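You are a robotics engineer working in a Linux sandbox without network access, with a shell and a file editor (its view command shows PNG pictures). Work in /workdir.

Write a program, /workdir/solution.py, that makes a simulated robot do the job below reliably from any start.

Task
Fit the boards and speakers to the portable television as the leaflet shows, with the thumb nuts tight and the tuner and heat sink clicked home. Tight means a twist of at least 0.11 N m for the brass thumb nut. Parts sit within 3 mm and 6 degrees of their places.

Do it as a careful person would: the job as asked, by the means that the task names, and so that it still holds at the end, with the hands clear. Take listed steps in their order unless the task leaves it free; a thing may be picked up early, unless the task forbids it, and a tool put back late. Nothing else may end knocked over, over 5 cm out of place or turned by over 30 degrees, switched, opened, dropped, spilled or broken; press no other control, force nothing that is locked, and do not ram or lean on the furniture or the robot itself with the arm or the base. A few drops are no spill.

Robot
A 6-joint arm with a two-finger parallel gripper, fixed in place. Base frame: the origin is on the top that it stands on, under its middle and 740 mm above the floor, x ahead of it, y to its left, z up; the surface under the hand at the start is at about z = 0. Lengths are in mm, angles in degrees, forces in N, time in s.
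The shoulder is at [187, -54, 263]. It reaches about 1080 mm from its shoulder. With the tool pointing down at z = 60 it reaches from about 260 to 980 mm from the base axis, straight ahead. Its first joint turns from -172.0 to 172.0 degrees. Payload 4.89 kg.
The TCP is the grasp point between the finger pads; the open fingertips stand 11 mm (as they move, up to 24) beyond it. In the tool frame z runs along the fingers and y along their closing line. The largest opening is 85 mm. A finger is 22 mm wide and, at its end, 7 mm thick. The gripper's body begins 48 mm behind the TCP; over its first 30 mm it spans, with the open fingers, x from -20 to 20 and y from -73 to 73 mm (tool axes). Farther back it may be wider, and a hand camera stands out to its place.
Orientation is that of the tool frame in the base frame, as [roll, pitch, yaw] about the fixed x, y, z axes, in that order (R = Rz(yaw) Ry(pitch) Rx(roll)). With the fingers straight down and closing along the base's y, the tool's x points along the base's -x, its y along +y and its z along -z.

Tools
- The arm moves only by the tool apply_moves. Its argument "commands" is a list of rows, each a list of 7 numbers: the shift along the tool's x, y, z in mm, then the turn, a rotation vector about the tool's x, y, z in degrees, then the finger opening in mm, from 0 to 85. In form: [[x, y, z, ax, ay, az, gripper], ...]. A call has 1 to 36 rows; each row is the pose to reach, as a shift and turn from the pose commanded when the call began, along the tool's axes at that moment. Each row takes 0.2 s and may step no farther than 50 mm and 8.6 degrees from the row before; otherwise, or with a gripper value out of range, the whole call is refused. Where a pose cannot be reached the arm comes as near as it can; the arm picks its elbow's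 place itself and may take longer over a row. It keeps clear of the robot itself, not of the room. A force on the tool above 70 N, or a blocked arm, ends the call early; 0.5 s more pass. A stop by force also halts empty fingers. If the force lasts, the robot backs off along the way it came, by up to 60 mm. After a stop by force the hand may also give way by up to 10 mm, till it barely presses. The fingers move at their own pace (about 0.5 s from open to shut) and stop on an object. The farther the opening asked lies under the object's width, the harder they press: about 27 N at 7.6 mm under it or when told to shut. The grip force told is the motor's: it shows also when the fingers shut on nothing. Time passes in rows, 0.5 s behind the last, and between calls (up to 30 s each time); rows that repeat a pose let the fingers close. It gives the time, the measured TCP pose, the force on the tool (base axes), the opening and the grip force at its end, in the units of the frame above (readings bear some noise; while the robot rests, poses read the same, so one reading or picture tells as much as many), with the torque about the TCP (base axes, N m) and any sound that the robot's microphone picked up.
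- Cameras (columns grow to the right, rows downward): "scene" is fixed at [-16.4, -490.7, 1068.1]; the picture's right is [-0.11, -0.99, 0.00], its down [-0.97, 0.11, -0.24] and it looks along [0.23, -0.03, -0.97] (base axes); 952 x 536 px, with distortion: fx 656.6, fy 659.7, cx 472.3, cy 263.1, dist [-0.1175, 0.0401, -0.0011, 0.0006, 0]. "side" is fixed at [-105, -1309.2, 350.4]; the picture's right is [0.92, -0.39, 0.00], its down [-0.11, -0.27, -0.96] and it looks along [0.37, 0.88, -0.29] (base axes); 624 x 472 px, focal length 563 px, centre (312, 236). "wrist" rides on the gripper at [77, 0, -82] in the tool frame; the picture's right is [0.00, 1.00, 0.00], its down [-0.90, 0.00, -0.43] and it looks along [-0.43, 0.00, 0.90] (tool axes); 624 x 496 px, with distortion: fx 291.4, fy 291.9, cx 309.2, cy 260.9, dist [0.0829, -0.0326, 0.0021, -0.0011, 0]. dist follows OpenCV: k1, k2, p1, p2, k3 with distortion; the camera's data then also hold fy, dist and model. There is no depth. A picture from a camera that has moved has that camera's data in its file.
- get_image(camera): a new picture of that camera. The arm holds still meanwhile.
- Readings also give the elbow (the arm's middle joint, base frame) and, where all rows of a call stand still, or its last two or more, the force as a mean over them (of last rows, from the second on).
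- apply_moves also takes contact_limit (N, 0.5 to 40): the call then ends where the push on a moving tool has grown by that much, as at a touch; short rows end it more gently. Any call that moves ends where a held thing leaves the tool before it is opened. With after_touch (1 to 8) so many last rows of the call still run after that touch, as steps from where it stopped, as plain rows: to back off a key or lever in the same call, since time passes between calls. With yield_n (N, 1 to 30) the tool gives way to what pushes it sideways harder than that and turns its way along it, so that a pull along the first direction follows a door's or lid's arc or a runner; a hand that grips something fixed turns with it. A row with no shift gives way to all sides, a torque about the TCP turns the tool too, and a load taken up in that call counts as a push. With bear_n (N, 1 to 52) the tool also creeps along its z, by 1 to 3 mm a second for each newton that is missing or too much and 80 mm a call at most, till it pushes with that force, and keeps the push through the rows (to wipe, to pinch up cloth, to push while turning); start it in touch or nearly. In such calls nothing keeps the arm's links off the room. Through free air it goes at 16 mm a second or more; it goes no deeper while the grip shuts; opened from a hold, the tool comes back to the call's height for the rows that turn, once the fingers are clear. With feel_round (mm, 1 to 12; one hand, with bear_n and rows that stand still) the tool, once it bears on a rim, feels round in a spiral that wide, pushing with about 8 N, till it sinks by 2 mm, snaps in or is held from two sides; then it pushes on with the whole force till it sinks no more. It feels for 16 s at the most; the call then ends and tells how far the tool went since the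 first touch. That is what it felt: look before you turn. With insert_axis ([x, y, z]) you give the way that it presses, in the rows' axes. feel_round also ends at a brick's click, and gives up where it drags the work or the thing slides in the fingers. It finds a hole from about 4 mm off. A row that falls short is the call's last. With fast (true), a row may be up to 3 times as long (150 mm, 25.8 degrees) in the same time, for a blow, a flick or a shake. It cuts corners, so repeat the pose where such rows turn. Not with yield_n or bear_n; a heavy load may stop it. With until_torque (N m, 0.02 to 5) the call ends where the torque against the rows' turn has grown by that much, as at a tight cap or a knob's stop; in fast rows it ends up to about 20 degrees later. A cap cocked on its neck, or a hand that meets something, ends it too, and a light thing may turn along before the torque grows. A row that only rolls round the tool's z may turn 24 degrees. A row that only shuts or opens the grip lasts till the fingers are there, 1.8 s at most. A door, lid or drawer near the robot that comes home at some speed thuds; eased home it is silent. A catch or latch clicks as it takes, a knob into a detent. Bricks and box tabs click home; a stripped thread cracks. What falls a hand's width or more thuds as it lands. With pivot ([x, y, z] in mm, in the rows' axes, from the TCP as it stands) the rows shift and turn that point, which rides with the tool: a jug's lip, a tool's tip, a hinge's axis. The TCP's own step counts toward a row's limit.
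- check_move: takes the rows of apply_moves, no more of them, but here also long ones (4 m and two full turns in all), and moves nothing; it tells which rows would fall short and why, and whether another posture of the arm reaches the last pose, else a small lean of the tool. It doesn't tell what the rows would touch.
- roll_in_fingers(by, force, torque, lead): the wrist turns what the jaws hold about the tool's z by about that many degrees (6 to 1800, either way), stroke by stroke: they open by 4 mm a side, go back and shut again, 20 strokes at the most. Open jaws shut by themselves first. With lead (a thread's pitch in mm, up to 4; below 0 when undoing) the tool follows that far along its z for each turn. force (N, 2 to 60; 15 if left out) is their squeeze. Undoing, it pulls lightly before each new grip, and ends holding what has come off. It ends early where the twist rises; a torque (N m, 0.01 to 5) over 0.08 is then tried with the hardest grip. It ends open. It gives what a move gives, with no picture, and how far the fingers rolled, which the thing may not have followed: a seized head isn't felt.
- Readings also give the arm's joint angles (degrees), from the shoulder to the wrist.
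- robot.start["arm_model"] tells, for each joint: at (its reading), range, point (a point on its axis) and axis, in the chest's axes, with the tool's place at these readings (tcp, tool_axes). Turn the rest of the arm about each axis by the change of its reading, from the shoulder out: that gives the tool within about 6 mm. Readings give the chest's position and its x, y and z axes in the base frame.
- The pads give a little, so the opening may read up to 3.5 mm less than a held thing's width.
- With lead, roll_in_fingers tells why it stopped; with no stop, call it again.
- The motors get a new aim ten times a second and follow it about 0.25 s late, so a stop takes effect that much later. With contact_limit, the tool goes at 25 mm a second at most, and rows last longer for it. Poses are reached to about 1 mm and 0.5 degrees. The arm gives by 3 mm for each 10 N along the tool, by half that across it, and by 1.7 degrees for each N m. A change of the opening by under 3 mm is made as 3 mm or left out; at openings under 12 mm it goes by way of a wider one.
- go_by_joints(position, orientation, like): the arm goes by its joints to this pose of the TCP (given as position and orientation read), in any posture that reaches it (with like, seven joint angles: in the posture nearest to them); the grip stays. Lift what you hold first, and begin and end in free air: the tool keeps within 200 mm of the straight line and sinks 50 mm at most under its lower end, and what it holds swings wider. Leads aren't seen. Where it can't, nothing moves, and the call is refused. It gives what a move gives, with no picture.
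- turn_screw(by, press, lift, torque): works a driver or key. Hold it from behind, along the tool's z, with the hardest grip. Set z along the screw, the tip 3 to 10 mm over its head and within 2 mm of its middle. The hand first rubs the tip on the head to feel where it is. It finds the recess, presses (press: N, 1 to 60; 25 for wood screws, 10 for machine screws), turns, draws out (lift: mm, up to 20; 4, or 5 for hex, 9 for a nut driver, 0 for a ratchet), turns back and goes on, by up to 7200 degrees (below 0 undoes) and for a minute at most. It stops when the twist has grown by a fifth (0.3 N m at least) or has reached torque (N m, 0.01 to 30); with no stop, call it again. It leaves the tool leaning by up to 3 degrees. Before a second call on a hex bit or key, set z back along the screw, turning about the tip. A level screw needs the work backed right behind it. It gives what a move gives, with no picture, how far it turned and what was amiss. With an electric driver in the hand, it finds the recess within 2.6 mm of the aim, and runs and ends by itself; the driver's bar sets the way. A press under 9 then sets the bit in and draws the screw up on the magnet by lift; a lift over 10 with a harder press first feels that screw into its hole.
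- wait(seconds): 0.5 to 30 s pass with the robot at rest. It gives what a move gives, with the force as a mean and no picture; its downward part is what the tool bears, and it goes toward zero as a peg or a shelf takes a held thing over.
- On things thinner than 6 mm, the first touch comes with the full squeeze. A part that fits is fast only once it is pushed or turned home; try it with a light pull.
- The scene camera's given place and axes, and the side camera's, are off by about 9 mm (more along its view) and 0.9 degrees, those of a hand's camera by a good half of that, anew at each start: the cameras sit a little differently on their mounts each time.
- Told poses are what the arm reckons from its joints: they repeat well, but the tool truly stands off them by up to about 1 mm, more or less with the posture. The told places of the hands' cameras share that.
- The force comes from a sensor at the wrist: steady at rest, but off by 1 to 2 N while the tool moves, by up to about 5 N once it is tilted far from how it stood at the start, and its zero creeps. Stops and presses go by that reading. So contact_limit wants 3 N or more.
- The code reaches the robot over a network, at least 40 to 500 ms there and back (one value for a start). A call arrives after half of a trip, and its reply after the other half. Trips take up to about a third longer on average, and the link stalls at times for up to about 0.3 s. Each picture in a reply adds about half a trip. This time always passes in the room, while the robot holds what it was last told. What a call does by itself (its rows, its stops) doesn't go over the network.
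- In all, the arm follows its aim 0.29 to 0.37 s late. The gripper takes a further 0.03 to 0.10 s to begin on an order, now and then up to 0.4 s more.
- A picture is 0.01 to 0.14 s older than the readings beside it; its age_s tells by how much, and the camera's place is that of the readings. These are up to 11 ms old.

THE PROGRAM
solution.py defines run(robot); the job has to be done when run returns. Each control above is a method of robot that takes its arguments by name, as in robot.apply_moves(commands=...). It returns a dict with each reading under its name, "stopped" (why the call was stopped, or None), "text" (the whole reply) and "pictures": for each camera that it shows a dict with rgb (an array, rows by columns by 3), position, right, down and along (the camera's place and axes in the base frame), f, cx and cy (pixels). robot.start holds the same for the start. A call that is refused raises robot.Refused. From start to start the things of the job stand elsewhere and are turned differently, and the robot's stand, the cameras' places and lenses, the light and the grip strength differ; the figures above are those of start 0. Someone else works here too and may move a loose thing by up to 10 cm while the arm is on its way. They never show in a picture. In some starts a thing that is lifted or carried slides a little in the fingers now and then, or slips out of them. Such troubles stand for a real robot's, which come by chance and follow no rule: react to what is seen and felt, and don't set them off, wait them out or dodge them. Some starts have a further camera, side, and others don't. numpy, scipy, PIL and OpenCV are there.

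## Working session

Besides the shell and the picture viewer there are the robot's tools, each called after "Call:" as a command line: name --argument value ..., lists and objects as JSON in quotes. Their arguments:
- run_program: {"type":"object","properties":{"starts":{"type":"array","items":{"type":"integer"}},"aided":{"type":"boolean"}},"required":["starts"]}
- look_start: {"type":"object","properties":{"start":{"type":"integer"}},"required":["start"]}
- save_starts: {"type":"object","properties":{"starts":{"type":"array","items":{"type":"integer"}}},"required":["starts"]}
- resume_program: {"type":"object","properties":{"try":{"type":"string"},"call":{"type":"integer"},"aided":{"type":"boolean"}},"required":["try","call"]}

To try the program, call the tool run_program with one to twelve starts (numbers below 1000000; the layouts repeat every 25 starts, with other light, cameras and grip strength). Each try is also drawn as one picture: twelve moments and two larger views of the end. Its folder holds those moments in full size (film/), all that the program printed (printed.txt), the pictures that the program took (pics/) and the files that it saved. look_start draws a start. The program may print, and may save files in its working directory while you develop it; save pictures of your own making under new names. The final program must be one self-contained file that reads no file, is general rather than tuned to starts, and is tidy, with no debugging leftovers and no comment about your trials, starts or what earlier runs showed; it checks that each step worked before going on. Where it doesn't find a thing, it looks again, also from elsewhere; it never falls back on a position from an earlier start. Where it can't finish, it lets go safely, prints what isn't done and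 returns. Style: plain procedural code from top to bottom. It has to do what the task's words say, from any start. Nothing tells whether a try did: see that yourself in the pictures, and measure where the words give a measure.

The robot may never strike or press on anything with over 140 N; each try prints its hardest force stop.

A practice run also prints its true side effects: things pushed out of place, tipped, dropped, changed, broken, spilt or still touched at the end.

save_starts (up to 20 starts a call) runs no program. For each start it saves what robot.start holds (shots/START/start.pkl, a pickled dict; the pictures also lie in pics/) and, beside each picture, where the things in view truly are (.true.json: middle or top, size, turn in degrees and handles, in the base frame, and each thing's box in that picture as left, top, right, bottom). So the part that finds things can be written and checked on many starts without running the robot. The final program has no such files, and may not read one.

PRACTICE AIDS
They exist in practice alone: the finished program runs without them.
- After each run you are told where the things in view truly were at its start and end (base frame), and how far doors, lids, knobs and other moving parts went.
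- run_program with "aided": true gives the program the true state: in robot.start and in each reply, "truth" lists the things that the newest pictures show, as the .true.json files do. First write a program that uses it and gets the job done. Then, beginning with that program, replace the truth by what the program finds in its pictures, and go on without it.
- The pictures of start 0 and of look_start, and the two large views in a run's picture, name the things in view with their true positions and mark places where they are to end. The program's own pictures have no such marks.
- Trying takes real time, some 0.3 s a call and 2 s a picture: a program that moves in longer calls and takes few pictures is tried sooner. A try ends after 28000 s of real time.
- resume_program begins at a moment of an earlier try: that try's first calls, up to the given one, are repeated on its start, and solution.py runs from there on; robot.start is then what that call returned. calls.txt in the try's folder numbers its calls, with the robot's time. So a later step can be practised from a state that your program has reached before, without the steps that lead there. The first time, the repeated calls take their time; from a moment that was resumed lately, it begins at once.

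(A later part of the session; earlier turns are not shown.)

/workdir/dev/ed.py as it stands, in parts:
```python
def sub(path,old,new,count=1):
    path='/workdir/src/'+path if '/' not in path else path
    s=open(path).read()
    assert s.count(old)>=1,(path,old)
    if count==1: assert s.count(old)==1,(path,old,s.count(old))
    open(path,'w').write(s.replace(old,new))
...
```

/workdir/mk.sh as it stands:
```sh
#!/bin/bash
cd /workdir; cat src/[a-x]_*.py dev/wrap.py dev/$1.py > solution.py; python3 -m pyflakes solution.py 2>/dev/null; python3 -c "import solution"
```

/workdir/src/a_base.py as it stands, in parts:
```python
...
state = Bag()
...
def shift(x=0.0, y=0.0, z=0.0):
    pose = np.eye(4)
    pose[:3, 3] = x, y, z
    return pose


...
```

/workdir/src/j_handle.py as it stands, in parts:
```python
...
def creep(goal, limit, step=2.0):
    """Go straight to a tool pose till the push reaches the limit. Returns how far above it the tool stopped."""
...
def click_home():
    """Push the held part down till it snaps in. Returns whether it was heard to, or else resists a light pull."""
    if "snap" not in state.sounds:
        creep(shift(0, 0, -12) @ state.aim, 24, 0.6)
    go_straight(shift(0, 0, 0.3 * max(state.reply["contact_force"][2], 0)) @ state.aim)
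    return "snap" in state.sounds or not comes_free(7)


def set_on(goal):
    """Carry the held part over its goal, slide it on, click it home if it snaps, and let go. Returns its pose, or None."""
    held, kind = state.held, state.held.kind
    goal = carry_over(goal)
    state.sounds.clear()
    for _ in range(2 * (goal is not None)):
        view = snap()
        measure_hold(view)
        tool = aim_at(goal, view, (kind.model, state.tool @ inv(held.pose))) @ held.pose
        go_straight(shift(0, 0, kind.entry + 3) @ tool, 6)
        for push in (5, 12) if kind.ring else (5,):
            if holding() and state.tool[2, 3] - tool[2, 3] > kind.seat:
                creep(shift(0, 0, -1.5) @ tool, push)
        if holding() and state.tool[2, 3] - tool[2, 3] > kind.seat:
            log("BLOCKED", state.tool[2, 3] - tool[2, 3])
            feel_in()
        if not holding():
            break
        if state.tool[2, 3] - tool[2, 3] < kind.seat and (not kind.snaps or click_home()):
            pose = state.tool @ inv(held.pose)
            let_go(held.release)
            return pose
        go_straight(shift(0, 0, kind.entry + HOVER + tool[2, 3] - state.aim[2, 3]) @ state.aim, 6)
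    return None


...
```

```bash
cd /workdir && cat src/d_arm.py src/e_move.py src/f_find.py
```

```text
# ---------------------------------------------------------------- the arm and what it must keep clear of

SHOULDER = np.array([60.0, 0.0, 263.0])
UPPER, FORE, OFFSET, LINK, HAND = 425.0, 392.0, 133.5, 100.0, 242.0
LIMITS = np.array([[-167, -92, 9, -64, -150, -172], [167, 109, 156, 270, 150, 172]])
DOWN = np.diag([-1.0, 1.0, -1.0, 1.0])


def cross(a, b):
    return np.array([a[1] * b[2] - a[2] * b[1], a[2] * b[0] - a[0] * b[2], a[0] * b[1] - a[1] * b[0]])


def joints_for(tool, side):
    """Joint angles for a tool pose with the wrist bent to this side (1 or -1), or None."""
    z = tool[:3, 2]
    wrist = tool[:3, 3] - HAND * z - SHOULDER
    if norm(wrist[:2]) < OFFSET + 20:
        return None
    pan = np.arctan2(wrist[1], wrist[0]) - np.arcsin(OFFSET / norm(wrist[:2]))
    ahead, left = np.array([np.cos(pan), np.sin(pan), 0]), np.array([-np.sin(pan), np.cos(pan), 0])
    if abs(z @ left) > 0.85:
        return None
    pitch = np.arctan2(-side * z @ ahead, -side * z[2])
    link = np.sin(pitch) * UP - np.cos(pitch) * ahead
    u, v = (wrist + LINK * link) @ ahead, (wrist + LINK * link)[2]
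    bend = (u * u + v * v - UPPER ** 2 - FORE ** 2) / (2 * UPPER * FORE)
    if abs(bend) > 1:
        return None
    elbow = np.arccos(bend)
    lift = np.arctan2(u, v) - np.arctan2(FORE * np.sin(elbow), UPPER + FORE * bend)
    roll = np.arctan2(cross(link, tool[:3, 0]) @ z, link @ tool[:3, 0])
    joints = np.degrees([pan, lift, elbow, lift + elbow - pitch, side * np.arccos(z @ left), roll])
    joints[[0, 3]] = (joints[[0, 3]] + [180, 76]) % 360 - [180, 76]
    return joints if np.all((LIMITS[0] < joints) & (joints < LIMITS[1])) else None


def rod(a, b, radius, count):
    share = np.linspace(0, 1, count)[:, None]
    return np.c_[a + share * (b - a), np.full(count, radius)]


def arm_shape(joints):
    """The tool's pose and balls (x, y, z, radius) along the upper arm, the forearm and the wrist."""
    pan, lift, elbow, wrist_pitch, bend, roll = np.radians(joints)
    ahead, left = np.array([np.cos(pan), np.sin(pan), 0]), np.array([-np.sin(pan), np.cos(pan), 0])
    knee = SHOULDER + UPPER * (np.sin(lift) * ahead + np.cos(lift) * UP)
    end = knee + FORE * (np.sin(lift + elbow) * ahead + np.cos(lift + elbow) * UP)
    pitch = lift + elbow - wrist_pitch
    link = np.sin(pitch) * UP - np.cos(pitch) * ahead
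    wrist = end + OFFSET * left - LINK * link
    z = np.cos(bend) * left - np.sin(bend) * (np.sin(pitch) * ahead + np.cos(pitch) * UP)
    x = np.cos(roll) * link + np.sin(roll) * cross(z, link)
    tool = np.eye(4)
    tool[:3] = np.c_[x, cross(z, x), z, wrist + HAND * z]
    upper = np.r_[rod(SHOULDER - 150 * UP, SHOULDER + 20 * UP, 60, 6), rod(SHOULDER + 38 * left, SHOULDER + 158 * left, 60, 4),
                  rod(SHOULDER + 138 * left, knee + 138 * left, 50, 12)]
    fore = rod(knee + 7 * left, end + 7 * left, 40, 12)
    fore[:3, 3] = 66, 60, 54
    joint = np.r_[rod(end - 13 * left, end + 127 * left, 40, 4), rod(wrist + 110 * link, wrist, 40, 4),
                  rod(wrist - 20 * z, wrist + 60 * z, 40, 3)]
    return tool, upper, fore, joint


def finger_length(opening):
    """How far the fingertips stand beyond the TCP."""
    return np.sqrt(57.1 ** 2 - (opening / 2 - 4.9) ** 2) - 32.3


def hand_shape(opening):
    """Balls that fill the fingers, the gripper's body and the camera, in the tool's frame."""
    tip, y = finger_length(opening), opening / 2
    finger = [(x, y + out, tip - 1.75, 1.75) for x in np.linspace(-9.25, 9.25, 5) for out in (1.75, 5.25)]
    finger += [(x, y + r, tip - back, r) for back, r in ((7, 3.5), (14, 3.5), (23, 6), (34, 7)) for x in (r - 11, 0, 11 - r)]
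    finger += [(x, *rest) for x in (-7, 7) for rest in ((y + 11, tip - 50, 12), (y + 20, tip - 52, 12), (y / 2 + 12, -62, 12))]
    finger += [(0, y / 2 + 40, -62, 13), (0, 57, -80, 15)]
    body = [(0, 0, -105, 42), (0, 0, -145, 40), (82, 0, -100, 26), (55, 0, -122, 22), (-48, 0, -105, 22)]
    return np.r_[finger, np.multiply(finger, [1, -1, 1, 1]), body]


def hand_model(opening):
    """The parts of the hand that hide things from its camera."""
    tip, y = finger_length(opening), opening / 2
    fingers = [block(oblong(length, far - near, 0, side * (near + far) / 2), -100, end) for side in (-1, 1)
               for length, near, far, end in ((23, y, y + 9, tip + 0.5), (23, y, y + 14, tip - 18), (40, y, y + 36, tip - 36),
                                              (40, 8, y + 9, tip - 52))]
    return make_model(fingers + [block(oblong(80, 90), -160, -62)])


def place_balls(pose, balls):
    return np.c_[carry(pose, balls[:, :3]), balls[:, 3]]


def pack_boxes(things):
    """The boxes of (model, pose) pairs as arrays in the base frame."""
    return Bag(middle=np.concatenate([carry(pose, model.boxes[:, :3]) for model, pose in things]),
               axes=np.array([pose[:3, :3] for model, pose in things for _ in model.boxes]),
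               size=np.concatenate([model.boxes[:, 3:] for model, _ in things]))


def gap_to_boxes(balls, boxes, steep=1.0):
    """The least gap between balls and boxes; a gap above a box counts steep times."""
    local = np.abs((balls[None, :, :3] - boxes.middle[:, None]) @ boxes.axes)
    half, corner = boxes.size[:, None, :3], boxes.size[:, None, 3]
    beside = norm(np.maximum(local[..., :2] - half[..., :2] + corner[..., None], 0), axis=2) - corner - balls[:, 3]
    above = steep * (local[..., 2] - half[..., 2] - balls[:, 3])
    return (np.hypot(np.maximum(beside, 0), np.maximum(above, 0)) + np.minimum(np.maximum(beside, above), 0)).min()


def gap_between(a, b):
    return (norm(a[:, None, :3] - b[:, :3], axis=2) - a[:, None, 3] - b[:, 3]).min()


def clearance(joints, hand, boxes, steep=1.0):
    """The gap between arm and room, or below zero where the arm comes too near itself."""
    tool, upper, fore, wrist = arm_shape(joints)
    hand = place_balls(tool, hand)
    own = min(gap_between(hand, np.r_[upper, fore]), gap_between(wrist, upper)) - 28
    arm = np.r_[fore + [0, 0, 0, 25], wrist + [0, 0, 0, 15]]
    return own if own < 0 else min(gap_to_boxes(hand, boxes, steep), gap_to_boxes(arm, boxes))


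# ---------------------------------------------------------------- moving

CRUISE = 80.0


def note(reply):
    """Keep a reply's readings."""
    state.reply = reply
    state.tool = shift(*reply["position"])
    state.tool[:3, :3] = Rotation.from_euler("xyz", reply["orientation"], degrees=True).as_matrix()
    state.joints = np.delete(reply["joint angles"], 2)
    state.side = 1 if state.joints[4] > 0 else -1
    state.sounds.append(reply.get("heard"))


def rows_for(poses):
    origin = inv(state.aim)
    return [[*map(float, to_row(origin @ pose)), float(state.grip)] for pose in poses]


def stride(a, b, step=46.0):
    """How many rows the way from a to b needs."""
    row = to_row(inv(a) @ b)
    return max(norm(row[:3]) / step, norm(row[3:]) / 8)


def line(a, b, step=46.0):
    count = max(1, int(np.ceil(stride(a, b, step))))
    return [blend(a, b, k / count) for k in range(1, count + 1)]


def follow(poses, **options):
    """Move through the poses, a row each. Returns whether the last was reached."""
    poses = list(poses)
    while poses:
        count = 1
        while count < min(len(poses), 36) and norm(to_row(inv(state.aim) @ poses[count])[3:]) < 170:
            count += 1
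        note(state.robot.apply_moves(commands=rows_for(poses[:count]), **options))
        end, poses = poses[count - 1], poses[count:]
        if state.reply["stopped"] or stride(end, state.tool, 8) > 1:
            state.aim = state.tool
            return False
        loaded = options or norm(state.reply["contact_force"]) > 4
        state.aim = end if loaded else blend(end, state.tool, 0.4)
    return True


def go_straight(goal, step=46.0):
    return follow(line(state.aim, goal, step) + [goal])


def set_fingers(opening):
    state.grip = opening
    note(state.robot.apply_moves(commands=rows_for([state.aim])))
    return state.reply["opening"]


def fixtures():
    """Model and pose of all that stays where it is."""
    return state.room + state.built


def shapes(parts):
    return [(part.kind.model, part.pose) for part in parts]


def obstacles(without=None):
    return pack_boxes([(TABLE, np.eye(4))] + fixtures() + shapes(part for part in state.parts if part is not without))


def load_shape(model, grip):
    """Small balls just inside a held thing's foot and top, in the tool's frame."""
    points = [box[:3] + np.maximum(box[3:6] - [4, 4, 1], 0) * corner for box in model.boxes
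              for corner in product(np.linspace(-1, 1, 2 + int(box[3] / 12)), (-1, 1), (-1, 1))]
    return place_balls(inv(grip), np.c_[points, np.ones(len(points))])


def path_gap(poses, side, hand, boxes):
    """The least clearance along a path, or -1 where the arm cannot follow it."""
    least, last = np.inf, None
    for pose in poses:
        joints = joints_for(pose, side)
        if joints is None or last is not None and np.abs(joints - last).max() > 40:
            return -1.0
        least, last = min(least, clearance(joints, hand, boxes, 3)), joints
        if least < 0:
            break
    return least


def lowest(tool, hand):
    balls = place_balls(tool, hand)
    return (balls[:, 2] - balls[:, 3]).min()


def ways_up(pose, side, hand, boxes):
    """Paths from a pose to cruising height and above, moving aside where an overhang or the arm's reach asks for it."""
    rise = max(CRUISE - lowest(pose, hand), 0)
    slides = [(far * np.cos(a), far * np.sin(a)) for far in (25, 50, 90) for a in np.radians(range(0, 360, 45))]
    for margin, slide, knee in [(1, (0, 0), 0), *product((6, 2), slides, (rise, 20))]:
        corners = [pose, shift(0, 0, 20) @ pose, shift(*slide, max(knee, 20)) @ pose] if any(slide) else [pose]
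        corners.append(shift(*slide, max(rise, 20 * any(slide))) @ pose)
        checked = [p for a, b in zip(corners, corners[1:]) for p in line(a, b, 12)]
        if path_gap(checked[1:] or checked, side, hand, boxes) > margin:
            break
    else:
        return []
    ways = [corners]
    for extra in (50, 110, 180, 260):
        top = shift(0, 0, extra) @ corners[-1]
        if path_gap(line(ways[-1][-1], top), side, hand, boxes) < 8:
            break
        ways.append(corners[:-1] + [top])
    return ways


def swing(a, b, hand, boxes, margin):
    """Tool poses along a straight line in joint space, or None where it comes too low or too near something."""
    count = int(max(stride(arm_shape(a)[0], arm_shape(b)[0]), np.abs(b - a).max() / 10)) + 1
    while True:
        steps = np.linspace(a, b, count + 1)
        tools = [arm_shape(joints)[0] for joints in steps]
        longest = max(map(stride, tools, tools[1:]))
        if longest <= 1:
            break
        count = int(count * longest) + 1
    for joints, tool in zip(steps[:0:-1], tools[:0:-1]):
        if lowest(tool, hand) < CRUISE - 5 or clearance(joints, hand, boxes) < margin:
            return None
    return tools[1:]


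def detour(a, b, side, hand, boxes, margin):
    """Tool poses from posture a to posture b by way of others, found by growing a random tree from each end."""
    dice, trees = np.random.default_rng(0), ([[a]], [[b]])
    for k in range(600):
        near, far = trees[k % 2], trees[1 - k % 2]
        path = near[dice.integers(len(near))]
        new = path[-1] + dice.normal(size=6) * [12, 15, 15, 15, 10, 30] * dice.choice([0.3, 1, 2])
        other = min(far, key=lambda way: norm(way[-1] - new))
        sound = joints_for(arm_shape(new)[0], side)
        if sound is not None and norm(sound - new) < 1 and swing(path[-1], new, hand, boxes, margin):
            near.append(path + [new])
            if swing(new, other[-1], hand, boxes, margin):
                stops, poses = (near[-1] + other[::-1])[::-1 if k % 2 else 1], []
                while len(stops) > 1:
                    legs = ((n, swing(stops[0], stops[n], hand, boxes, margin)) for n in range(len(stops) - 1, 0, -1))
                    n, leg = next((n, leg) for n, leg in legs if leg)
                    stops, poses = stops[n:], poses + leg + leg[-1:]
                return poses
    return None


def find_route(start, goal, side, hand, boxes):
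    """Rows from start to goal: up, across and down."""
    ups, downs = ways_up(start, side, hand, boxes), ways_up(goal, side, hand, boxes)
    pairs = sorted(product(range(len(ups)), range(len(downs))), key=sum)
    for k, (up, down) in enumerate((ups[i], downs[j]) for i, j in pairs + pairs[-1:]):
        a, b = joints_for(up[-1], side), joints_for(down[-1], side)
        margin = np.clip(0.8 * min(clearance(end, hand, boxes) for end in (a, b)), 1, 20)
        across = swing(a, b, hand, boxes, margin) if k < len(pairs) else detour(a, b, side, hand, boxes, margin)
        if across:
            legs = [[p for a, b in zip(way, way[1:]) if stride(a, b) > 0.01 for p in line(a, b) + [b]] for way in (up, down[::-1])]
            return legs[0] + across + across[-1:] + legs[1]
    return None


def in_reach(poses):
    """The robot's own verdict on a path."""
    rows = np.array(rows_for(poses[::-1][::len(poses) // 36 + 1][::-1]))
    for before, row in zip(rows, rows[1:]):
        if norm(row[3:6] - before[3:6]) > 180:
            row[3:6] *= 1 - 360 / norm(row[3:6])
    try:
        text = state.robot.check_move(commands=rows.tolist())["text"]
    except state.robot.Refused:
        return False
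    if "fall short" in text: log("SHORT", text[:400], rows[-1])
    return "fall short" not in text


def change_side(hand, boxes):
    """Flip the wrist to its other posture, over the most open place."""
    spots = [turn(z=pan) @ shift(400, 0, 240) @ DOWN for pan in range(-130, 131, 10)]
    spots = [shift(*SHOULDER[:2]) @ spot for spot in spots]
    room = [min(gap_to_boxes(np.array([[*spot[:2, 3], 480, 290]]), boxes), 60) - 0.1 * apart(spot, state.tool) for spot in spots]
    for k in np.argsort(room)[::-1][:4]:
        here = spots[k] @ turn(z=np.clip(state.joints[5], -120, 120) - joints_for(spots[k], state.side)[5])
        route = find_route(state.aim, here, state.side, hand, boxes)
        if route and in_reach(route) and follow(route):
            there = here @ turn(z=180)
            angles = Rotation.from_matrix(there[:3, :3]).as_euler("xyz", degrees=True)
            like = np.insert(joints_for(there, -state.side), 2, 0)
            try:
                note(state.robot.go_by_joints(position=there[:3, 3].tolist(), orientation=angles.tolist(), like=like.tolist()))
            except state.robot.Refused:
                continue
            state.aim = state.tool
            return


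def travel(goal, side, opening=None):
    """Bring the tool to a pose by a clear way. Returns whether it got there."""
    hand = np.r_[hand_shape(state.reply["opening"]), hand_shape(state.grip if opening is None else opening)]
    if state.held:
        hand = np.r_[hand, load_shape(state.held.kind.model, state.held.pose)]
    boxes = obstacles()
    raised = shift(0, 0, 30) @ state.aim
    if not ways_up(state.aim, state.side, hand, boxes) and joints_for(raised, state.side) is not None:
        follow(line(state.aim, raised, 5), contact_limit=8)
    if side != state.side:
        change_side(hand, boxes)
    route = side == state.side and find_route(state.aim, goal, side, hand, boxes)
    if not route or not in_reach(route):
        return False
    if state.held:
        route = [pose for a, b in zip([state.aim] + route, route) for pose in line(a, b, 20)]
    state.grip = state.grip if opening is None else opening
    return follow(route)


def effort(joints, origin):
    """About how many seconds lie between two postures."""
    return np.abs(joints - origin).max() / 40 + 15 * (joints[4] * origin[4] < 0)


def snap():
    """A picture from the hand's camera, placed by the tool's reading and the camera's mount."""
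    picture = state.robot.get_image(camera="wrist")["pictures"]["wrist"]
    told = camera_pose(picture)
    told[:3, 3] = carry(state.tool, state.lens_place)
    view = make_view(picture, told @ state.mount, [(hand_model(state.reply["opening"]), state.tool)])
    view.told, view.tool, view.side, view.grip = told, state.tool, state.side, state.grip
    return view


def camera_pose(picture):
    pose = shift(*picture["position"])
    pose[:3, :3] = Rotation.from_matrix(np.transpose([picture["right"], picture["down"], picture["along"]])).as_matrix()
    return pose


def look_at(point, distance, near=None, slant=9):
    """A picture of a point from about straight above it, or from as steep a side as the arm allows."""
    near = state.joints if near is None else near
    aim = np.append(state.lens_place + carry(turn(y=-slant), distance * UP), 1)
    hand, boxes = hand_shape(state.grip), obstacles()
    sight = pack_boxes(fixtures())
    first = heading(arm_shape(near)[0] @ DOWN)
    options = []
    for lean, yaw, side in product((0, 15, -15, 30, -30, 45), range(0, 360, 30), (1, -1)):
        axes = turn(z=first + yaw) @ turn(y=-lean) @ DOWN
        tool = shift(*(point - (axes @ aim)[:3])) @ axes
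        joints = joints_for(tool, side)
        if joints is not None:
            options.append((effort(joints, near) + abs(lean) / 5, len(options), tool, joints, side))
    for _, _, tool, joints, side in sorted(options):
        ray = rod(carry(tool, state.lens_place), point + 45 * UP, 8, 12)
        if clearance(joints, hand, boxes) > 20 and gap_to_boxes(ray, sight) > 0 and travel(tool, side):
            return snap()
    return None


# ---------------------------------------------------------------- the television and the hand camera's mount

TV_LOOK = make_look([oblong(340, 224)], PLATE, 5, range(0, 180, 2), [(0.35, 1.4), (-1.2, 0.1), (-2, 2)],
                    [oblong(6, 50, x) for x in (-178, 178)])


def find_tv():
    """Look round from high up till a picture shows the television. Returns whether it was found."""
    outward = state.tool[:2, 3] - SHOULDER[:2]
    inward = shift(*SHOULDER) @ turn(z=max(-95 - state.joints[0], 0)) @ shift(*-SHOULDER)
    go_straight(inward @ shift(*outward * min(560 / norm(outward) - 1, 0), max(430 - state.tool[2, 3], 0)) @ state.aim)
    first = np.degrees(np.arctan2(outward[1], outward[0]))
    for lean, pan in product((10, 30), sorted(range(-80, 101, 30), key=lambda pan: abs(pan - 0.6 * first))):
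        if not travel(shift(*SHOULDER[:2]) @ turn(z=pan) @ shift(380, 0, 440) @ turn(y=-lean) @ DOWN, 1, 85):
            continue
        view, fits = snap(), []
        for found, flip in product(spot(TV_LOOK, make_map(view, PLATE, 600, 2.5, state.room), 2), BOTH):
            guesses = [shift(*along_sight(view.eye[:3, 3], found.point, PLATE + z) - PLATE * UP) @ turn(z=found.yaw + flip + angle)
                       for z in (-10, 0, 10) for angle in (-2, 0, 2)]
            fits.append(fit(TV, scan(TV, guesses, [view], 20, 2.5)[0][1], [view], [5, 5, 8, 0.5, 0.5, 2], others=state.room))
        pose, support = best_of(fits)
        log("tv", pan, [round(s, 2) for p, s in fits])
        if support > 0.65:
            place_room(shift(*pose[:2, 3]) @ turn(z=heading(pose)))
            return True
    return False


def place_room(tv, leaflet=None):
    """Put the bench's fixtures round the television. Till the leaflet is measured, it gets a wide berth."""
    cards = [tv @ shift(x, 150) @ LEAN for x in (-70, 70)] if leaflet is None else [leaflet]
    state.tv = tv
    state.room = [(STAND, np.eye(4)), (TV, tv), (RACK, tv), (CLUTTER, tv), (CARD, tv @ shift(575, 170, 59) @ LEAN)]
    state.room += [(CARD, card) for card in cards] + [(CARD_FOOT, card @ inv(LEAN)) for card in cards]


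def fit_leaflet(view):
    guesses = [state.tv @ shift(x, 166) @ turn(z=yaw) @ LEAN for x in range(-125, 126, 50) for yaw in range(-9, 10, 3)]
    return best_of(fit(CARD, pose, [view], [5, 3, 2, 0.7, 1, 1], (6, 4, 3, 2)) for _, pose in scan(CARD, guesses, [view], 24, 4)[:8])


def find_leaflet():
    """Measure where the leaflet stands, so that the hand may work close to it."""
    for x in (0, 150, -150):
        view = look_at(carry(state.tv, (x, 90, 0)), 450)
        leaflet, support = fit_leaflet(view) if view else (None, 0)
        log("leaflet", support)
        if support > 0.85:
            place_room(state.tv, leaflet)
            return


def calibrate():
    """Spin the camera over the television to find the television's pose and the camera's mount."""
    views, found = [], []
    over = shift(*state.tv[:2, 3], 175) @ DOWN
    over = over @ turn(z=-joints_for(over @ turn(z=1), 1)[5])
    for roll in np.array([135, 45, -45, -135]) * (1 if state.joints[5] > 0 else -1):
        if travel(over @ turn(z=roll), 1, 85):
            view = snap()
            guesses = [shift(0, 0, z) @ state.tv @ turn(z=a) for z in (-7, 0, 7) for a in (-2, 0, 2)]
            pose, support = fit(TV, scan(TV, guesses, [view], 27, 3)[0][1], [view], [3, 3, 5, 0.4, 0.4, 1], (6, 4, 3, 2, 1.5))
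            log("cal", rp(pose), support)
            if support > 0.4:
                views.append(view)
                found.append(pose)
    if len(views) < 3:
        return False
    rows = np.concatenate([np.c_[np.eye(3)[:, :2], -view.told[:3, :3]] for view in views])
    x, y, *offset = np.linalg.lstsq(rows, np.concatenate([pose[:3, 3] for pose in found]), rcond=None)[0]
    tv = shift(x, y) @ turn(z=heading(found[0]))

    def arrange(n):
        return tv @ shift(*n[:2]) @ turn(z=n[2]), [view.told @ shift(*offset) @ to_pose(n[3:]) for view in views]

    numbers, support = adjust(TV, views, arrange, [3, 3, 1, 4, 4, 4, 1, 1, 1], (5, 4, 3, 2, 1.5, 1.5))
    state.mount = shift(*offset) @ to_pose(numbers[3:])
    place_room(arrange(numbers)[0])
    plate = carry(state.tv, [(x, y, PLATE) for x in range(-90, 70, 10) for y in range(-90, 91, 10)])
    colours = np.concatenate([sample(view.log, project(view, plate[shown(view, plate)])[None])[0] for view in views])
    state.white = np.median(colours[:, [0, 2]] - colours[:, [1]], axis=0)
    log("calibrated", rp(state.tv), to_row(state.mount), support, state.white)
    return support > 0.5


def begin(robot):
    state.sounds = []
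    note(robot.start)
    state.robot, state.aim, state.grip, state.held = robot, state.tool, 85, None
    state.mount, state.white = np.eye(4), np.zeros(2)
    state.room, state.built, state.parts = [(STAND, np.eye(4))], [], []
    state.fumbled, state.last_known = set(), state.tool
    state.lens_place = carry(inv(state.tool), robot.start["pictures"]["wrist"]["position"])
```

```bash
cd /workdir && cat src/g_kinds.py src/h_see.py src/i_plan.py src/k_job.py dev/wrap.py dev/m9.py dev/ed.py dev/v3.py
```

```text
# ---------------------------------------------------------------- the kinds of parts

FACES = [np.eye(4), turn(y=90), turn(y=-90), turn(x=90), turn(x=-90), turn(x=180)]
ACROSS = (90, 270)


def pinches(width, floor, x=0.0, y=0.0, yaws=(0,), cost=0.0, leans=(12, 24, 33, 39, 43, 46, 50, 58)):
    """Grips from above across a thing's y (turned by yaw), with the fingertips' lowest corner at the floor."""
    grips = []
    for yaw, lean, (play, tight) in product(yaws, (0, *leans, *np.negative(leans)), ((14, 0), (7, 6))):
        corner = np.sign(lean)
        tips = shift(x, y, floor + 5 * abs(np.sin(np.radians(lean)))) @ turn(z=yaw) @ turn(y=-lean) @ DOWN
        grips.append(Bag(pose=tips @ shift(-6 * corner, 0, -finger_length(width)), width=width, opening=min(width + play, 85),
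                         release=min(width + play / 3 + 2, 85), cost=cost + tight + 0.5 * abs(lean) + 4 * abs(corner)))
    return grips


def edge_pinches(*places):
    return [grip for x in places for grip in pinches(56, -4, x, 0, BOTH, abs(x) / 5)]


def lying(size, face):
    """The pose of a body of this size that lies on a face, with its middle over the origin."""
    return shift(0, 0, np.abs(face[2, :3]) @ size / 2) @ face @ shift(0, 0, -size[2] / 2)


def resting(kind, grip):
    """The most upright pose in which a grip can set a thing down, and how far it must drop for the hand to clear the table."""
    upright = (face for face in FACES if (face @ grip.pose)[2, 2] < -0.45 and abs((face @ grip.pose)[2, 1]) < 0.4)
    pose = lying(kind.size, next(upright, FACES[0]))
    return pose, max(3 - lowest(pose @ grip.pose, hand_shape(grip.release)), 0)


def rescue_grips(size, faces):
    """Grips for a thing that has fallen over."""
    grips = []
    for face in faces:
        length, width, height = np.abs(face[:3, :3]) @ size
        for (across, yaws), floor in product(((width, BOTH), (length, ACROSS)), np.arange(2, 0.7 * height, height / 5)):
            for grip in pinches(across, floor, 0, 0, yaws, 60 + 2 * floor, (20, 33, 45)):
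                grips.append(Bag(**{**vars(grip), "pose": inv(lying(size, face)) @ grip.pose}))
    return grips


def make_kind(name, model, size, turns, entry, seat, clear, flips, look, grips):
    """size: its body's box. turns: in how many ways it fits its place. entry: how far it slides on.

    seat: how high over its place it may bear once it has slid on. clear: the least support of a sighting.
    flips: the turns that its outline leaves open.
    """
    board, ring, boxes = size[0] > 100, turns > 2, pack_boxes([(model, np.eye(4))])
    faces = [] if board else FACES[1:3] + FACES[5:] if ring else FACES[1:]
    grips = [grip for grip in grips + rescue_grips(size, faces)
             if gap_to_boxes(place_balls(grip.pose, hand_shape(grip.width + 4)), boxes) > 0.7]
    if ring:
        lies = [turn(y=angle) for angle in range(0, 181 if model is NUT else 91, 45)]
    else:
        lean = min(1200 / size[0], 30)
        lies = FACES[:1] + faces + [turn(x=20), turn(x=-20), turn(y=lean), turn(y=-lean)]
    return Bag(name=name, model=model, plain=Bag(**{**vars(model), "weight": model.weight ** 0.3}), size=np.array(size),
               radius=norm(model.points[:, :2], axis=1).max(), board=board, ring=ring, snaps=model is TUNER or model is SINK, entry=entry, seat=seat,
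               clear=clear, flips=flips, look=look, lies=lies, grips=sorted(grips, key=lambda grip: grip.cost),
               spins=[turn(z=angle) for angle in np.arange(turns) * 360 / turns],
               slack=np.array([4, 4, 8 * board, 10 * board, 5 * board, 5 * (not ring)]))


ANY, GREY, DARK = (-3, 3), (-0.13, 0.16), (-0.25, 0.25)
BROWN_TINT, GREEN_TINT = [(0.07, 0.45), (-0.6, -0.15), ANY], [(-0.9, -0.18), (-0.5, 0), ANY]
KINDS = Bag(
    brown=make_kind(
        "brown supply board", BROWN, (200, 56, THICK), 1, 12, 4, 0.72, BOTH,
        make_look([oblong(200, 56)], THICK, 3, range(0, 180, 3), BROWN_TINT),
        edge_pinches(0, 25, -25, 50, -50) + pinches(30, 12, 0, 0, ACROSS, 25) + pinches(22, 12, 0, 0, BOTH, 25)),
    green=make_kind(
        "green signal board", GREEN, (200, 56, THICK), 1, 12, 4, 0.6, BOTH,
        make_look([oblong(200, 56)], THICK, 3, range(0, 180, 3), GREEN_TINT),
        edge_pinches(23, -23, 50, -50) + pinches(17.5, 4, 0, 21.7, ACROSS, 40) + pinches(13, 7, 0, 21.7, BOTH, 50)),
    speaker=make_kind(
        "slim speaker", SPEAKER, (74, 34, 24), 2, 10, 3.5, 0.45, (0,),
        make_look([oval(62, 28), oblong(74, 34)], 24, 2, range(0, 180, 9), [GREY, GREY, (-2, 0.25)]),
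        pinches(34, 8) + pinches(34, 8, 20, cost=20) + pinches(34, 8, -20, cost=20) + pinches(74, 15, 0, 0, (90,), 25)
        + pinches(18, 2, 52, cost=60) + pinches(18, 2, -52, cost=60)),
    tuner=make_kind(
        "tuner", TUNER, (36, 24, 16), 1, 5, 3.4, 0.62, BOTH,
        make_look([oblong(35.7, 23.7)], 16, 2, range(0, 180, 12), [GREY, GREY, (0, 3)]),
        pinches(36, 7, 0, 0, ACROSS) + pinches(24, 7, 9, 0, BOTH, 15)),
    sink=make_kind(
        "heat sink", SINK, (30, 30, 18), 2, 5, 3.4, 0.5, (0, 90),
        make_look([oblong(30, 30)], 18, 2, range(0, 90, 10), [DARK, DARK, (-3, -0.35)]),
        pinches(30, 8, 0, 0, (90,)) + pinches(30, 8, cost=5)),
    nut=make_kind(
        "brass thumb nut", NUT, (19.4, 19.4, 14), 24, 10.4, 6.3, 0.78, (0,),
        make_look([disc(19.7)], 14, 1, [0], [(-0.12, 0.45), (-0.9, 0.1), (-0.6, 3)]), pinches(19.4, 6)),
    bush=make_kind(
        "blue bush", BUSH, (15, 15, 10), 24, 20, 5, 0.68, (0,),
        make_look([disc(15)], 10, 1, [0], [(-0.8, -0.28), (0.33, 0.9), ANY]), pinches(15, 2)),
    spacer=make_kind(
        "white spacer", SPACER, (13, 13, 12), 24, 24, 5, 0.72, (0,),
        make_look([disc(13)], 12, 1, [0], [GREY, GREY, (0, 3)]), pinches(13, 2)))


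# ---------------------------------------------------------------- finding the parts

def loose(kind):
    return [part for part in state.parts if part.kind is kind]


def tints(view, points):
    """Redness and blueness at points, with 0 for brightness."""
    log = sample(view.log, project(view, points)[None])[0]
    return np.c_[log[:, [0, 2]] - log[:, [1]] - state.white, np.zeros(len(log))]


def right_way_round(kind, view, score, pose):
    """How likely a part is turned this way: the tuner tells by its brass socket, the heat sink by its fins."""
    if kind is KINDS.tuner:
        points = carry(pose, [(-8, y, z) for y in (-15, -18, -21) for z in (9, 11)])
        points = points[shown(view, points, [(TUNER_CASE, pose)])]
        return np.mean(tints(view, points) @ [1, -1, 0]) if len(points) else 0.25
    return scan(SINK_TOP, [pose], [view], 0, 1)[0][0] if kind is KINDS.sink else score


def settle(kind, view, found, others):
    """Fit a kind's model to a spotted outline, which may be its top or its foot. Returns its pose and the support."""
    fits = []
    nudges = (-3, 0, 3) if len(kind.look.yaws) > 1 else (0,)
    for rest, level in [(2, THICK), (16, THICK)] if kind.board else [(0, kind.look.height), (0, 3)]:
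        place = shift(*along_sight(view.eye[:3, 3], found.point, rest + level) - level * UP)
        ranked = [scan(kind.model, [place @ turn(z=found.yaw + flip + nudge) for nudge in nudges], [view], 6 + 4.5 * kind.board, 1.5)[0]
                  for flip in kind.flips]
        ranked.sort(key=lambda result: -right_way_round(kind, view, *result))
        reaches = (6, 4, 3, 2, 1.5) if kind.board else (3, 2, 1.5)
        fits += [fit(kind.model, pose, [view], kind.slack, reaches, others) for _, pose in ranked[:1 + kind.board]]
    return best_of(fits)


def in_view(part, view, others, share, slant):
    """Whether at least this share of a part would show, at a slant from straight above of no more than this."""
    sight = view.eye[:3, 3] - part.pose[:3, 3]
    return norm(sight[:2]) < slant * sight[2] and shown(view, carry(part.pose, part.kind.model.points[::3]), others).mean() >= share


def on_a_board(kind, pose, view):
    """Whether a small thing is ringed by a board's colour, as the board's own components are."""
    ring = carry(pose, np.c_[np.r_[disc(2 * kind.radius + 14), disc(2 * kind.radius + 34)], np.full(48, 13)])
    ring = ring[shown(view, ring, fixtures())]
    colours = tints(view, ring) if len(ring) else np.zeros((1, 3))
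    return np.mean(np.maximum(likeness(colours, BROWN_TINT), likeness(colours, GREEN_TINT))) > 0.35


def overlap(a, b):
    middle = np.array([[*carry(a.pose, a.kind.model.boxes[0, :3]), 5]])
    return gap_to_boxes(middle, pack_boxes([(b.kind.model, b.pose)]), 0.3) < 0


def sightings(view):
    """The loose parts that a view shows, the large kinds first."""
    height = view.eye[2, 3]
    flat = make_map(view, 13, 0.9 * height + 20, max(height / 290, 0.8), fixtures())
    parts = []
    for kind in vars(KINDS).values():
        for found in spot(kind.look, flat, 8 if kind.ring else 4 if kind is KINDS.speaker else 2):
            guess = Bag(kind=kind, pose=shift(*found.point[:2]))
            if any(overlap(guess, other) for other in parts) or kind.radius < 30 and on_a_board(kind, guess.pose, view):
                continue
            others = fixtures() + shapes(parts)
            pose, support = settle(kind, view, found, others)
            part = Bag(kind=kind, pose=pose, support=support, trouble=0)
            clear = support * min(found.score / 0.35 + kind.board, 1) > kind.clear
            if clear and in_view(part, view, others, 0.7, 1.0) and not any(overlap(part, other) for other in parts):
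                parts.append(part)
    return parts


def take_stock(view):
    """Bring the list of loose parts up to date with a view."""
    seen, kept = sightings(view), []
    others = fixtures() + shapes(seen)
    for old in state.parts:
        same = [new for new in seen if overlap(old, new) or overlap(new, old)]
        for new in same:
            new.trouble = old.trouble
        if not same and (not in_view(old, view, others, 0.95, 0.65) or scan(old.kind.plain, [old.pose], [view], 3, 1)[0][0] > 0.22):
            kept.append(old)
    state.parts = seen + kept


# ---------------------------------------------------------------- finding a part that has fallen

def middle(part):
    return carry(part.pose, part.kind.size * UP / 2)


def ground_under(eye, point):
    """The level of the first broad surface that a line of sight through a point meets."""
    boxes, level = pack_boxes([(TV, state.tv), (RACK, state.tv)] + state.built), 0.0
    for centre, axes, half in zip(boxes.middle, boxes.axes, boxes.size):
        top = centre[2] + half[2]
        local = (along_sight(eye, point, top + 4) - centre) @ axes
        if level < top and half[:2].min() > 12.5 and np.all(np.abs(local[:2]) < half[:2]):
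            level = top
    return level


def suspects(kind, view, before, others):
    """Places that have changed to a kind's colour since an earlier picture from the same place, as parts with a score."""
    flat, eye = make_map(view, 8, 1.1 * view.eye[2, 3], 1.2, others), view.eye[:3, 3]
    now, then = (cv2.GaussianBlur(np.log(sample(v.rgb, project(v, flat.points)) + 25), (0, 0), 1.2) for v in (view, before))
    change = norm(now - then - np.median((now - then)[flat.visible > 0.5], axis=0), axis=2)
    change = np.clip((change - norm(np.gradient(then, axis=(0, 1)), axis=(0, 3))) / 0.1 - 0.7, 0, 1) * (flat.visible > 0.99)
    score = cv2.GaussianBlur(change * (0.2 + likeness(flat.colours, kind.look.colour)), (0, 0), 0.45 * kind.radius / flat.pitch)
    peaks = (score > 0.18) & (score == cv2.dilate(score, np.ones((2 * int(kind.radius) + 11,) * 2)))
    found = []
    for point, height in zip(flat.points[peaks], score[peaks]):
        pose = shift(*along_sight(eye, point, ground_under(eye, point) + kind.size[2] / 2) - kind.size * UP / 2)
        found.append(Bag(kind=kind, pose=pose, support=0, trouble=-1, eye=eye, score=height / (1 + apart(pose, state.last_known) / 100)))
    return found


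def come_to_rest(kind, pose):
    """The pose itself, or, where it is nearly so, the pose that lies flat on a face and on the surface beneath."""
    centre = carry(pose, kind.size * UP / 2)
    axis = max(np.r_[pose[:3, :3].T, -pose[:3, :3].T], key=lambda axis: axis[2])
    level = turn(*np.degrees(cross(axis, UP))) @ shift(*-centre) @ pose
    height = ground_under(centre + 100 * UP, centre) + np.abs(level[2, :3]) @ kind.size / 2
    raised = (np.abs(pose[2, :3]) - np.abs(level[2, :3])) @ kind.size
    if kind.board or raised > 7 or axis[2] < np.cos(np.radians(13)):
        return pose
    return shift(*centre[:2], height if centre[2] < height + 3 else centre[2]) @ level


def stands_out(model, pose, view, point, span):
    """How well colour alone tells a model's silhouette from the rest of a window round a point, from 0 to 1."""
    eye, ticks = view.eye[:3, 3], np.linspace(-span, span, 60)
    window = carry(shift(*point - eye + 1.5 * span * (point - eye) / norm(point - eye)) @ view.eye, list(product(ticks, ticks, [0])))
    window = window[shown(view, window)]
    inside = hidden(window, eye, model, pose).astype(float)
    if not 0 < inside.sum() < len(inside):
        return 0.0
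    colours = sample(view.log, project(view, window)[None])[0]
    terms = np.c_[colours, colours.mean(1) ** 2, np.ones(len(colours))]
    return 1 - np.var(inside - terms @ np.linalg.lstsq(terms, inside, rcond=None)[0]) / np.var(inside)


def settle_stray(part, views):
    """Fit a part's model near its place in every way that it may lie. Returns the part as it lies, and a score."""
    kind, fits = part.kind, []
    eye, point = getattr(part, "eye", middle(part) + 100 * UP), middle(part)
    ground, grade = ground_under(eye, point), 1 + kind.radius / 60
    starts = [other.pose for other in [part] + loose(kind) if norm(middle(other) - point) < 25]
    for lie in kind.lies:
        rest = lying(kind.size, lie)
        half = carry(rest, kind.size * UP / 2)[2]
        yaws = [0] if kind.ring and abs(lie[2, 2]) > 0.99 else np.arange(0, 360, min(500 / kind.radius, 15))
        guesses = [shift(*along_sight(eye, point, level + half) - half * UP) @ turn(z=yaw) @ rest
                   for level in np.arange(ground - 12 * (ground > 12), ground + 30, 6 * grade) for yaw in yaws]
        starts += [pose for _, pose in scan(kind.plain, guesses, views, 7 + 0.22 * kind.radius, 1.4 * grade)[:3]]
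    for pose in starts:
        pose, support = fit(kind.plain, pose, views, [2, 2, 3, 7, 7, 5 * (not kind.ring)], (3 * grade, 2 * grade, 2, 1.5))
        fits.append((Bag(kind=kind, pose=pose, support=support, trouble=part.trouble), match(kind.plain, pose, views)))
    window = middle(best_of(fits)[0]), 1.3 * kind.radius + 10
    fits = [(found, score * (0.3 + np.mean([stands_out(kind.model, found.pose, view, *window) for view in views])))
            for found, score in fits]
    log("stray", kind.name, [(round(tilt(p.pose)), round(float(s), 2)) for p, s in sorted(fits, key=lambda f: -f[1])[:7]], rp(best_of(fits)[0].pose), best_of(fits)[0].support)
    found, score = best_of(fits)
    found.pose = come_to_rest(kind, found.pose)
    return found, score


# ---------------------------------------------------------------- choosing a grip

APPROACH, HOVER, LIFT = 55.0, 18.0, 8.0


def stances(kind, pose, grip, away, lift, hand, boxes):
    """The ways to stand at a part's pose with a grip and at the stand-off from it, each with a cost for tight room."""
    def has_exit(tool, side):
        laden = np.r_[hand_shape(grip.width), load_shape(kind.model, grip.pose)]
        return ways_up(away(tool), side, hand, boxes) and ways_up(shift(0, 0, lift) @ tool, side, laden, boxes)

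    found = []
    for spin, side in product(kind.spins[::12] if kind.ring and tilt(pose) > 20 else kind.spins, (1, -1)):
        tool = pose @ spin @ grip.pose
        joints = joints_for(tool, side) if tool[2, 2] < -0.45 else None
        gap = -1 if joints is None else path_gap(line(away(tool), tool, 20)[::-1] + [away(tool)], side, hand, boxes)
        if gap > 0.8:
            found.append(Bag(spin=spin, pose=tool, side=side, joints=joints, cost=40 * np.exp(-gap / 2.5),
                             has_exit=cache(partial(has_exit, tool, side))))
    return found


def pick_stances(kind, pose, grip, boxes):
    hand = np.r_[hand_shape(grip.opening), hand_shape(grip.width + 2)]
    return stances(kind, pose, grip, lambda tool: tool @ shift(0, 0, -APPROACH), LIFT, hand, boxes)


def place_stances(kind, goal, grip, boxes):
    lift = kind.entry + HOVER
    return stances(kind, goal, grip, lambda tool: shift(0, 0, lift) @ tool, lift, hand_shape(grip.release), boxes)


def choose_grip(kind, pose, goal, boxes):
    """The cheapest grip that takes a part from a pose and lets it be set at the goal (if there is one), or None."""
    best = None
    for grip in kind.grips:
        if best and grip.cost + 8 > best.cost:
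            break
        picks = [] if id(grip) in state.spurned else pick_stances(kind, pose, grip, boxes)
        places = picks if goal is None or not picks else place_stances(kind, goal, grip, boxes)
        cost = grip.cost
        if goal is None and picks:
            rest, drop = resting(kind, grip)
            cost += 2 * tilt(rest) + 3 * drop
        plans = [Bag(grip=grip, pick=pick, place=place, cost=cost + pick.cost + place.cost + effort(pick.joints, state.joints)
                     + 2 * effort(place.joints, pick.joints)) for pick, place in product(picks, places)]
        plans = sorted(plans + [best] * bool(best), key=lambda plan: plan.cost)
        best = next((plan for plan in plans if plan.pick.has_exit() and plan.place.has_exit()), None)
    return best


def make_plan(part, goal):
    """A grip that brings the part to the goal, or else any grip, with which it can be put in a better place."""
    boxes = obstacles(part)
    return choose_grip(part.kind, part.pose, goal, boxes) or choose_grip(part.kind, part.pose, None, boxes)


def spare_places(kind):
    """Free places on the table where the arm works well, the best first."""
    boxes, places = pack_boxes(fixtures() + shapes(state.parts)), []
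    for x, y, yaw in product(range(-480, 481, 40), range(-280, 121, 40), range(0, 360, 45)):
        place = state.tv @ shift(x, y) @ turn(z=yaw)
        room = gap_to_boxes(place_balls(place, load_shape(kind.model, np.eye(4))), boxes, 0.3)
        if room > 13:
            places.append((abs(norm(place[:2, 3] - SHOULDER[:2]) - 520) - 4 * min(room, 50), len(places), place))
    return [place for *_, place in sorted(places)]


# ---------------------------------------------------------------- the job

SIGNAL_BOARD = shift(50, -2, PLATE + 12)
STEPS = ([(KINDS.spacer, shift(*stud, PLATE)) for stud in STUDS]
         + [(KINDS.brown, shift(-50, 70, PLATE + 12)), (KINDS.green, SIGNAL_BOARD)]
         + [(KINDS.nut, shift(*stud, PLATE + 12 + THICK)) for stud in STUDS]
         + [(KINDS.tuner, SIGNAL_BOARD @ shift(-30, -8, THICK)), (KINDS.sink, SIGNAL_BOARD @ shift(31, -6, THICK))]
         + [(KINDS.bush, shift(*peg, PLATE)) for peg in PEGS]
         + [(KINDS.speaker, shift(x, -78, PLATE)) for x in (-90, 90)])


def get_bearings():
    """Find the television, the leaflet and the parts. Returns whether the television was found."""
    if not any(find_tv() and calibrate() for _ in range(2)):
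        return False
    find_leaflet()
    state.lookouts = list(survey(BENCH_SPOTS, 380))
    return True


def run(robot):
    begin(robot)
    left = list(STEPS)
    try:
        if get_bearings():
            watch_tv()
            while left:
                kind, place = left[0]
                if not fit_part(kind, state.tv @ place, sum(other is kind for other, _ in left)):
                    break
                left.pop(0)
                if kind.board:
                    state.lookouts = list(survey(BENCH_SPOTS, 380))
                watch_tv()
        else:
            print("The television was not found.")
    except robot.Refused as refusal:
        print("The robot refused a call:", refusal)
        if holding():
            lower_till_borne()
            let_go(state.held.release)
    print("Not fitted: " + ", ".join(kind.name for kind, _ in left) if left else "All parts are fitted.")
import pickle, time, os
np.set_printoptions(suppress=True, linewidth=220, precision=2)
def rp(p): return np.r_[p[:3,3],heading(p),tilt(p)]
def log(*a): print(f"[{CALLS[0]} {state.reply['t']:.0f}]",*[round(float(x),2) if isinstance(x,(float,np.floating)) else x for x in a],file=open('log.txt','a'))
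CALLS=[0];TRUTH={}
class Counted:
    def __init__(s,r): s.r=r;s.start=r.start;s.Refused=r.Refused
    def __getattr__(s,n):
        def f(**k):
            CALLS[0]+=1
            r=getattr(s.r,n)(**k)
            if n=='get_image' and r.get('truth') is not None: TRUTH[CALLS[0]]=r['truth']
            if isinstance(r,dict) and n!='check_move' and ('heard' in r['text'] or 'leant' in r['text'] or r.get('stopped') and not k.get('contact_limit')): log('  !',n,r.get('stopped'),r.get('heard'),'LEANT'*('leant' in r['text']),np.round(r['position']))
            return r
        return f
def thin(v): return Bag(**{**vars(v),'rgb':np.round(v.rgb).astype(np.uint8),'log':None,'grain':None})
def thick(v): v.rgb=v.rgb.astype(np.float32);v.log=np.log(v.rgb+10);return v
def keep(tag):
    d={k:v for k,v in vars(state).items() if k not in('robot','reply')}
    for k in('lookouts','tv_views'): d[k]=[thin(v) for v in d.get(k,[])]
    if tag not in(0,5,6): d['lookouts']=None
    pickle.dump((d,CALLS[0]),open(f'state_{tag}.pkl','wb'));log('KEPT',tag)
def restore(robot,path):
    d,CALLS[0]=pickle.load(open(path,'rb'));vars(state).update(d);state.robot=robot;note(robot.start)
    state.lookouts=[thick(v) for v in pickle.load(open(os.path.dirname(path)+'/state_%d.pkl'%max(k for k in(0,5,6) if k<=int(path.split('_')[-1][:-4])),'rb'))[0]['lookouts']];state.tv_views=[thick(v) for v in state.tv_views]
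    if 'fixtures' in vars(state): place_room(state.tv,vars(state).pop('fixtures')[5][1])
    else: place_room(state.tv,state.room[5][1])
    state.built=[(k.model,state.tv@p) for k,p in STEPS[:int(path.split('_')[-1][:-4])]];state.last_known=state.tv;state.spurned=set();state.tried=[]
    for p in state.parts: p.kind=[k for k in vars(KINDS).values() if k.name==p.kind.name][0]

_snap=snap;VIEWS=[]
def snap():
    v=_snap();v.call=CALLS[0];VIEWS.append(dict(call=CALLS[0],told=v.told,tool=state.tool,opening=state.reply['opening'],mount=state.mount));return v
def dump():
    pickle.dump((VIEWS,{k:v for k,v in vars(state).items() if k in('tv','mount','white','room')}),open('views.pkl','wb'));pickle.dump(TRUTH,open('truth.pkl','wb'))
_run=run;_fit_part=fit_part
def fit_part(*a):
    keep(len(state.built));return _fit_part(*a)
def run(robot):
    try: _run(Counted(robot))
    except Exception:
        import traceback;t=traceback.format_exc();log(t);print('CRASH',t.splitlines()[-1])
    finally: dump()
def sub(path,old,new,count=1):
    path='/workdir/src/'+path if '/' not in path else path
    s=open(path).read()
    assert s.count(old)>=1,(path,old)
    if count==1: assert s.count(old)==1,(path,old,s.count(old))
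    open(path,'w').write(s.replace(old,new))
def cut(path,start,end,new):
    path='/workdir/src/'+path if '/' not in path else path
    s=open(path).read();a=s.index(start);b=s.index(end,a) if end else len(s)
    open(path,'w').write(s[:a]+new+s[b:])
from dv import *
import time
_d=detour;N=[0]
def detour(*a):
    N[0]+=1;t=time.time();r=_d(*a);print(f' detour {time.time()-t:.1f}s rows {r and len(r)}',end=';');return r
for run in sys.argv[1:]:
    loadstate(run,0);t0=time.time();tool=state.tv@shift(0,0,200)@DOWN@turn(z=1);side=1;state.joints=joints_for(tool,1);print(run,end=' ')
    for n,(kind,place) in enumerate(STEPS):
        goal=state.tv@place
        if loose(kind):
            part=min(loose(kind),key=lambda p:apart(p.pose,goal));plan=make_plan(part,goal)
            if not plan: print('NOPLAN',n,end=' ');continue
            if plan.grip.cost>20: print(f'[{n} grip {plan.grip.cost:.0f}]',end=' ')
            if plan.pick.side!=side:
                side=plan.pick.side;tool=shift(60,0)@turn(z=-70)@shift(400,0,240)@DOWN@turn(z=1)
            hand=np.r_[hand_shape(50),hand_shape(plan.grip.opening)]
            if not find_route(tool,plan.pick.pose@shift(0,0,-APPROACH),side,hand,obstacles()): print('NOWAY pick',n,end=' ')
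            forget(part);hand=np.r_[hand_shape(plan.grip.width),load_shape(kind.model,plan.grip.pose)];tool=plan.pick.pose
            if plan.place.side!=side:
                side=plan.place.side;tool=shift(60,0)@turn(z=-70)@shift(400,0,240)@DOWN@turn(z=1)
            g=shift(0,0,kind.entry+HOVER)@plan.place.pose
            if not find_route(tool,g,side,hand,obstacles()): print('NOWAY place',n,end=' ')
            tool=g;state.joints=plan.place.joints
        state.built.append((kind.model,goal))
    print(f'{time.time()-t0:.0f}s',flush=True)
```

```bash
cd /workdir && cp -r src bak/src_0710 && cd dev && python3 - <<'E'
from ed import *
sub('j_handle.py','creep(shift(0, 0, -1.5) @ tool, push)','creep(shift(0, 0, -4) @ tool, push)')
sub('j_handle.py','creep(shift(0, 0, -12) @ state.aim, 24, 0.6)','creep(shift(0, 0, -16) @ state.aim, 24, 0.6)')
E
cd /workdir && ./mk.sh m9; cd dev && (timeout 500 python3 v3.py 023_start312 017_start204 & timeout 500 python3 v3.py 018_start229 023_start305; wait)
```

```text
023_start312 [4 grip 35] [5 grip 66] [10 grip 31] [16 grip 50] 12s
018_start229 [1 grip 20] [4 grip 20] [5 grip 21] [14 grip 20] [16 grip 41] 29s
017_start204 [1 grip 20] [4 grip 20] [5 grip 21] [14 grip 20] [16 grip 41] 27s
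023_start305 [4 grip 20] [5 grip 40] [16 grip 41] 75s
```

```bash
cd /workdir && grep -n -E "creep|snap" runs/023_start301/log.txt | sed -n 1,200p | grep -B3 -A2 snap | cut -c1-200 | head -60
```

```text
162:[346 1165] creep [-0.32 -0.35  0.01] [0.6, 0.1, 1.2]  None
164:[349 1167] creep [ 0.58 -0.15 -0.19] [0.5, 0.1, 0.3]  None
167:[355 1179] creep [ 0.24 -0.47  3.01] [0.7, 0.0, 0.6] stopped in row 6: the force on None
168:[356 1179]   ! apply_moves None snap  [508. -73.  75.]
169:[356 1184] creep [ 0.17 -0.9   7.5 ] [-5.3, 2.1, 23.0]  snap
175:[371 1203] creep [ 0.26 -0.1   0.42] [0.7, 0.5, 0.7]  None
177:[374 1206] creep [0.16 0.2  0.02] [0.5, 0.1, 0.2]  None
--
181:[380 1221] creep [ 0.67 -0.25  6.8 ] [-3.9, 2.6, 18.8]  None
182:[382 1224] creep [ 0.37 -0.35 -0.64] [0.8, 0.3, -0.1]  None
185:[386 1229] creep [ 0.05 -0.32 -0.08] [-1.1, 0.2, 0.6]  None
186:[387 1229]   ! apply_moves stopped in row 20: the force on the tool changed by as much as was asked; the commanded pose now lies on the row's line, as far along as the tool got snap  [ 552. -115. 
187:[387 1233] creep [-0.35 -0.32  9.42] [0.2, 0.5, 2.5] stopped in row 20: the force o snap
193:[402 1255] creep [0.46 0.43 0.29] [0.8, 0.3, 0.7]  None
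195:[405 1258] creep [-0.24  0.03 -0.41] [0.6, 0.5, -0.2]  None
```

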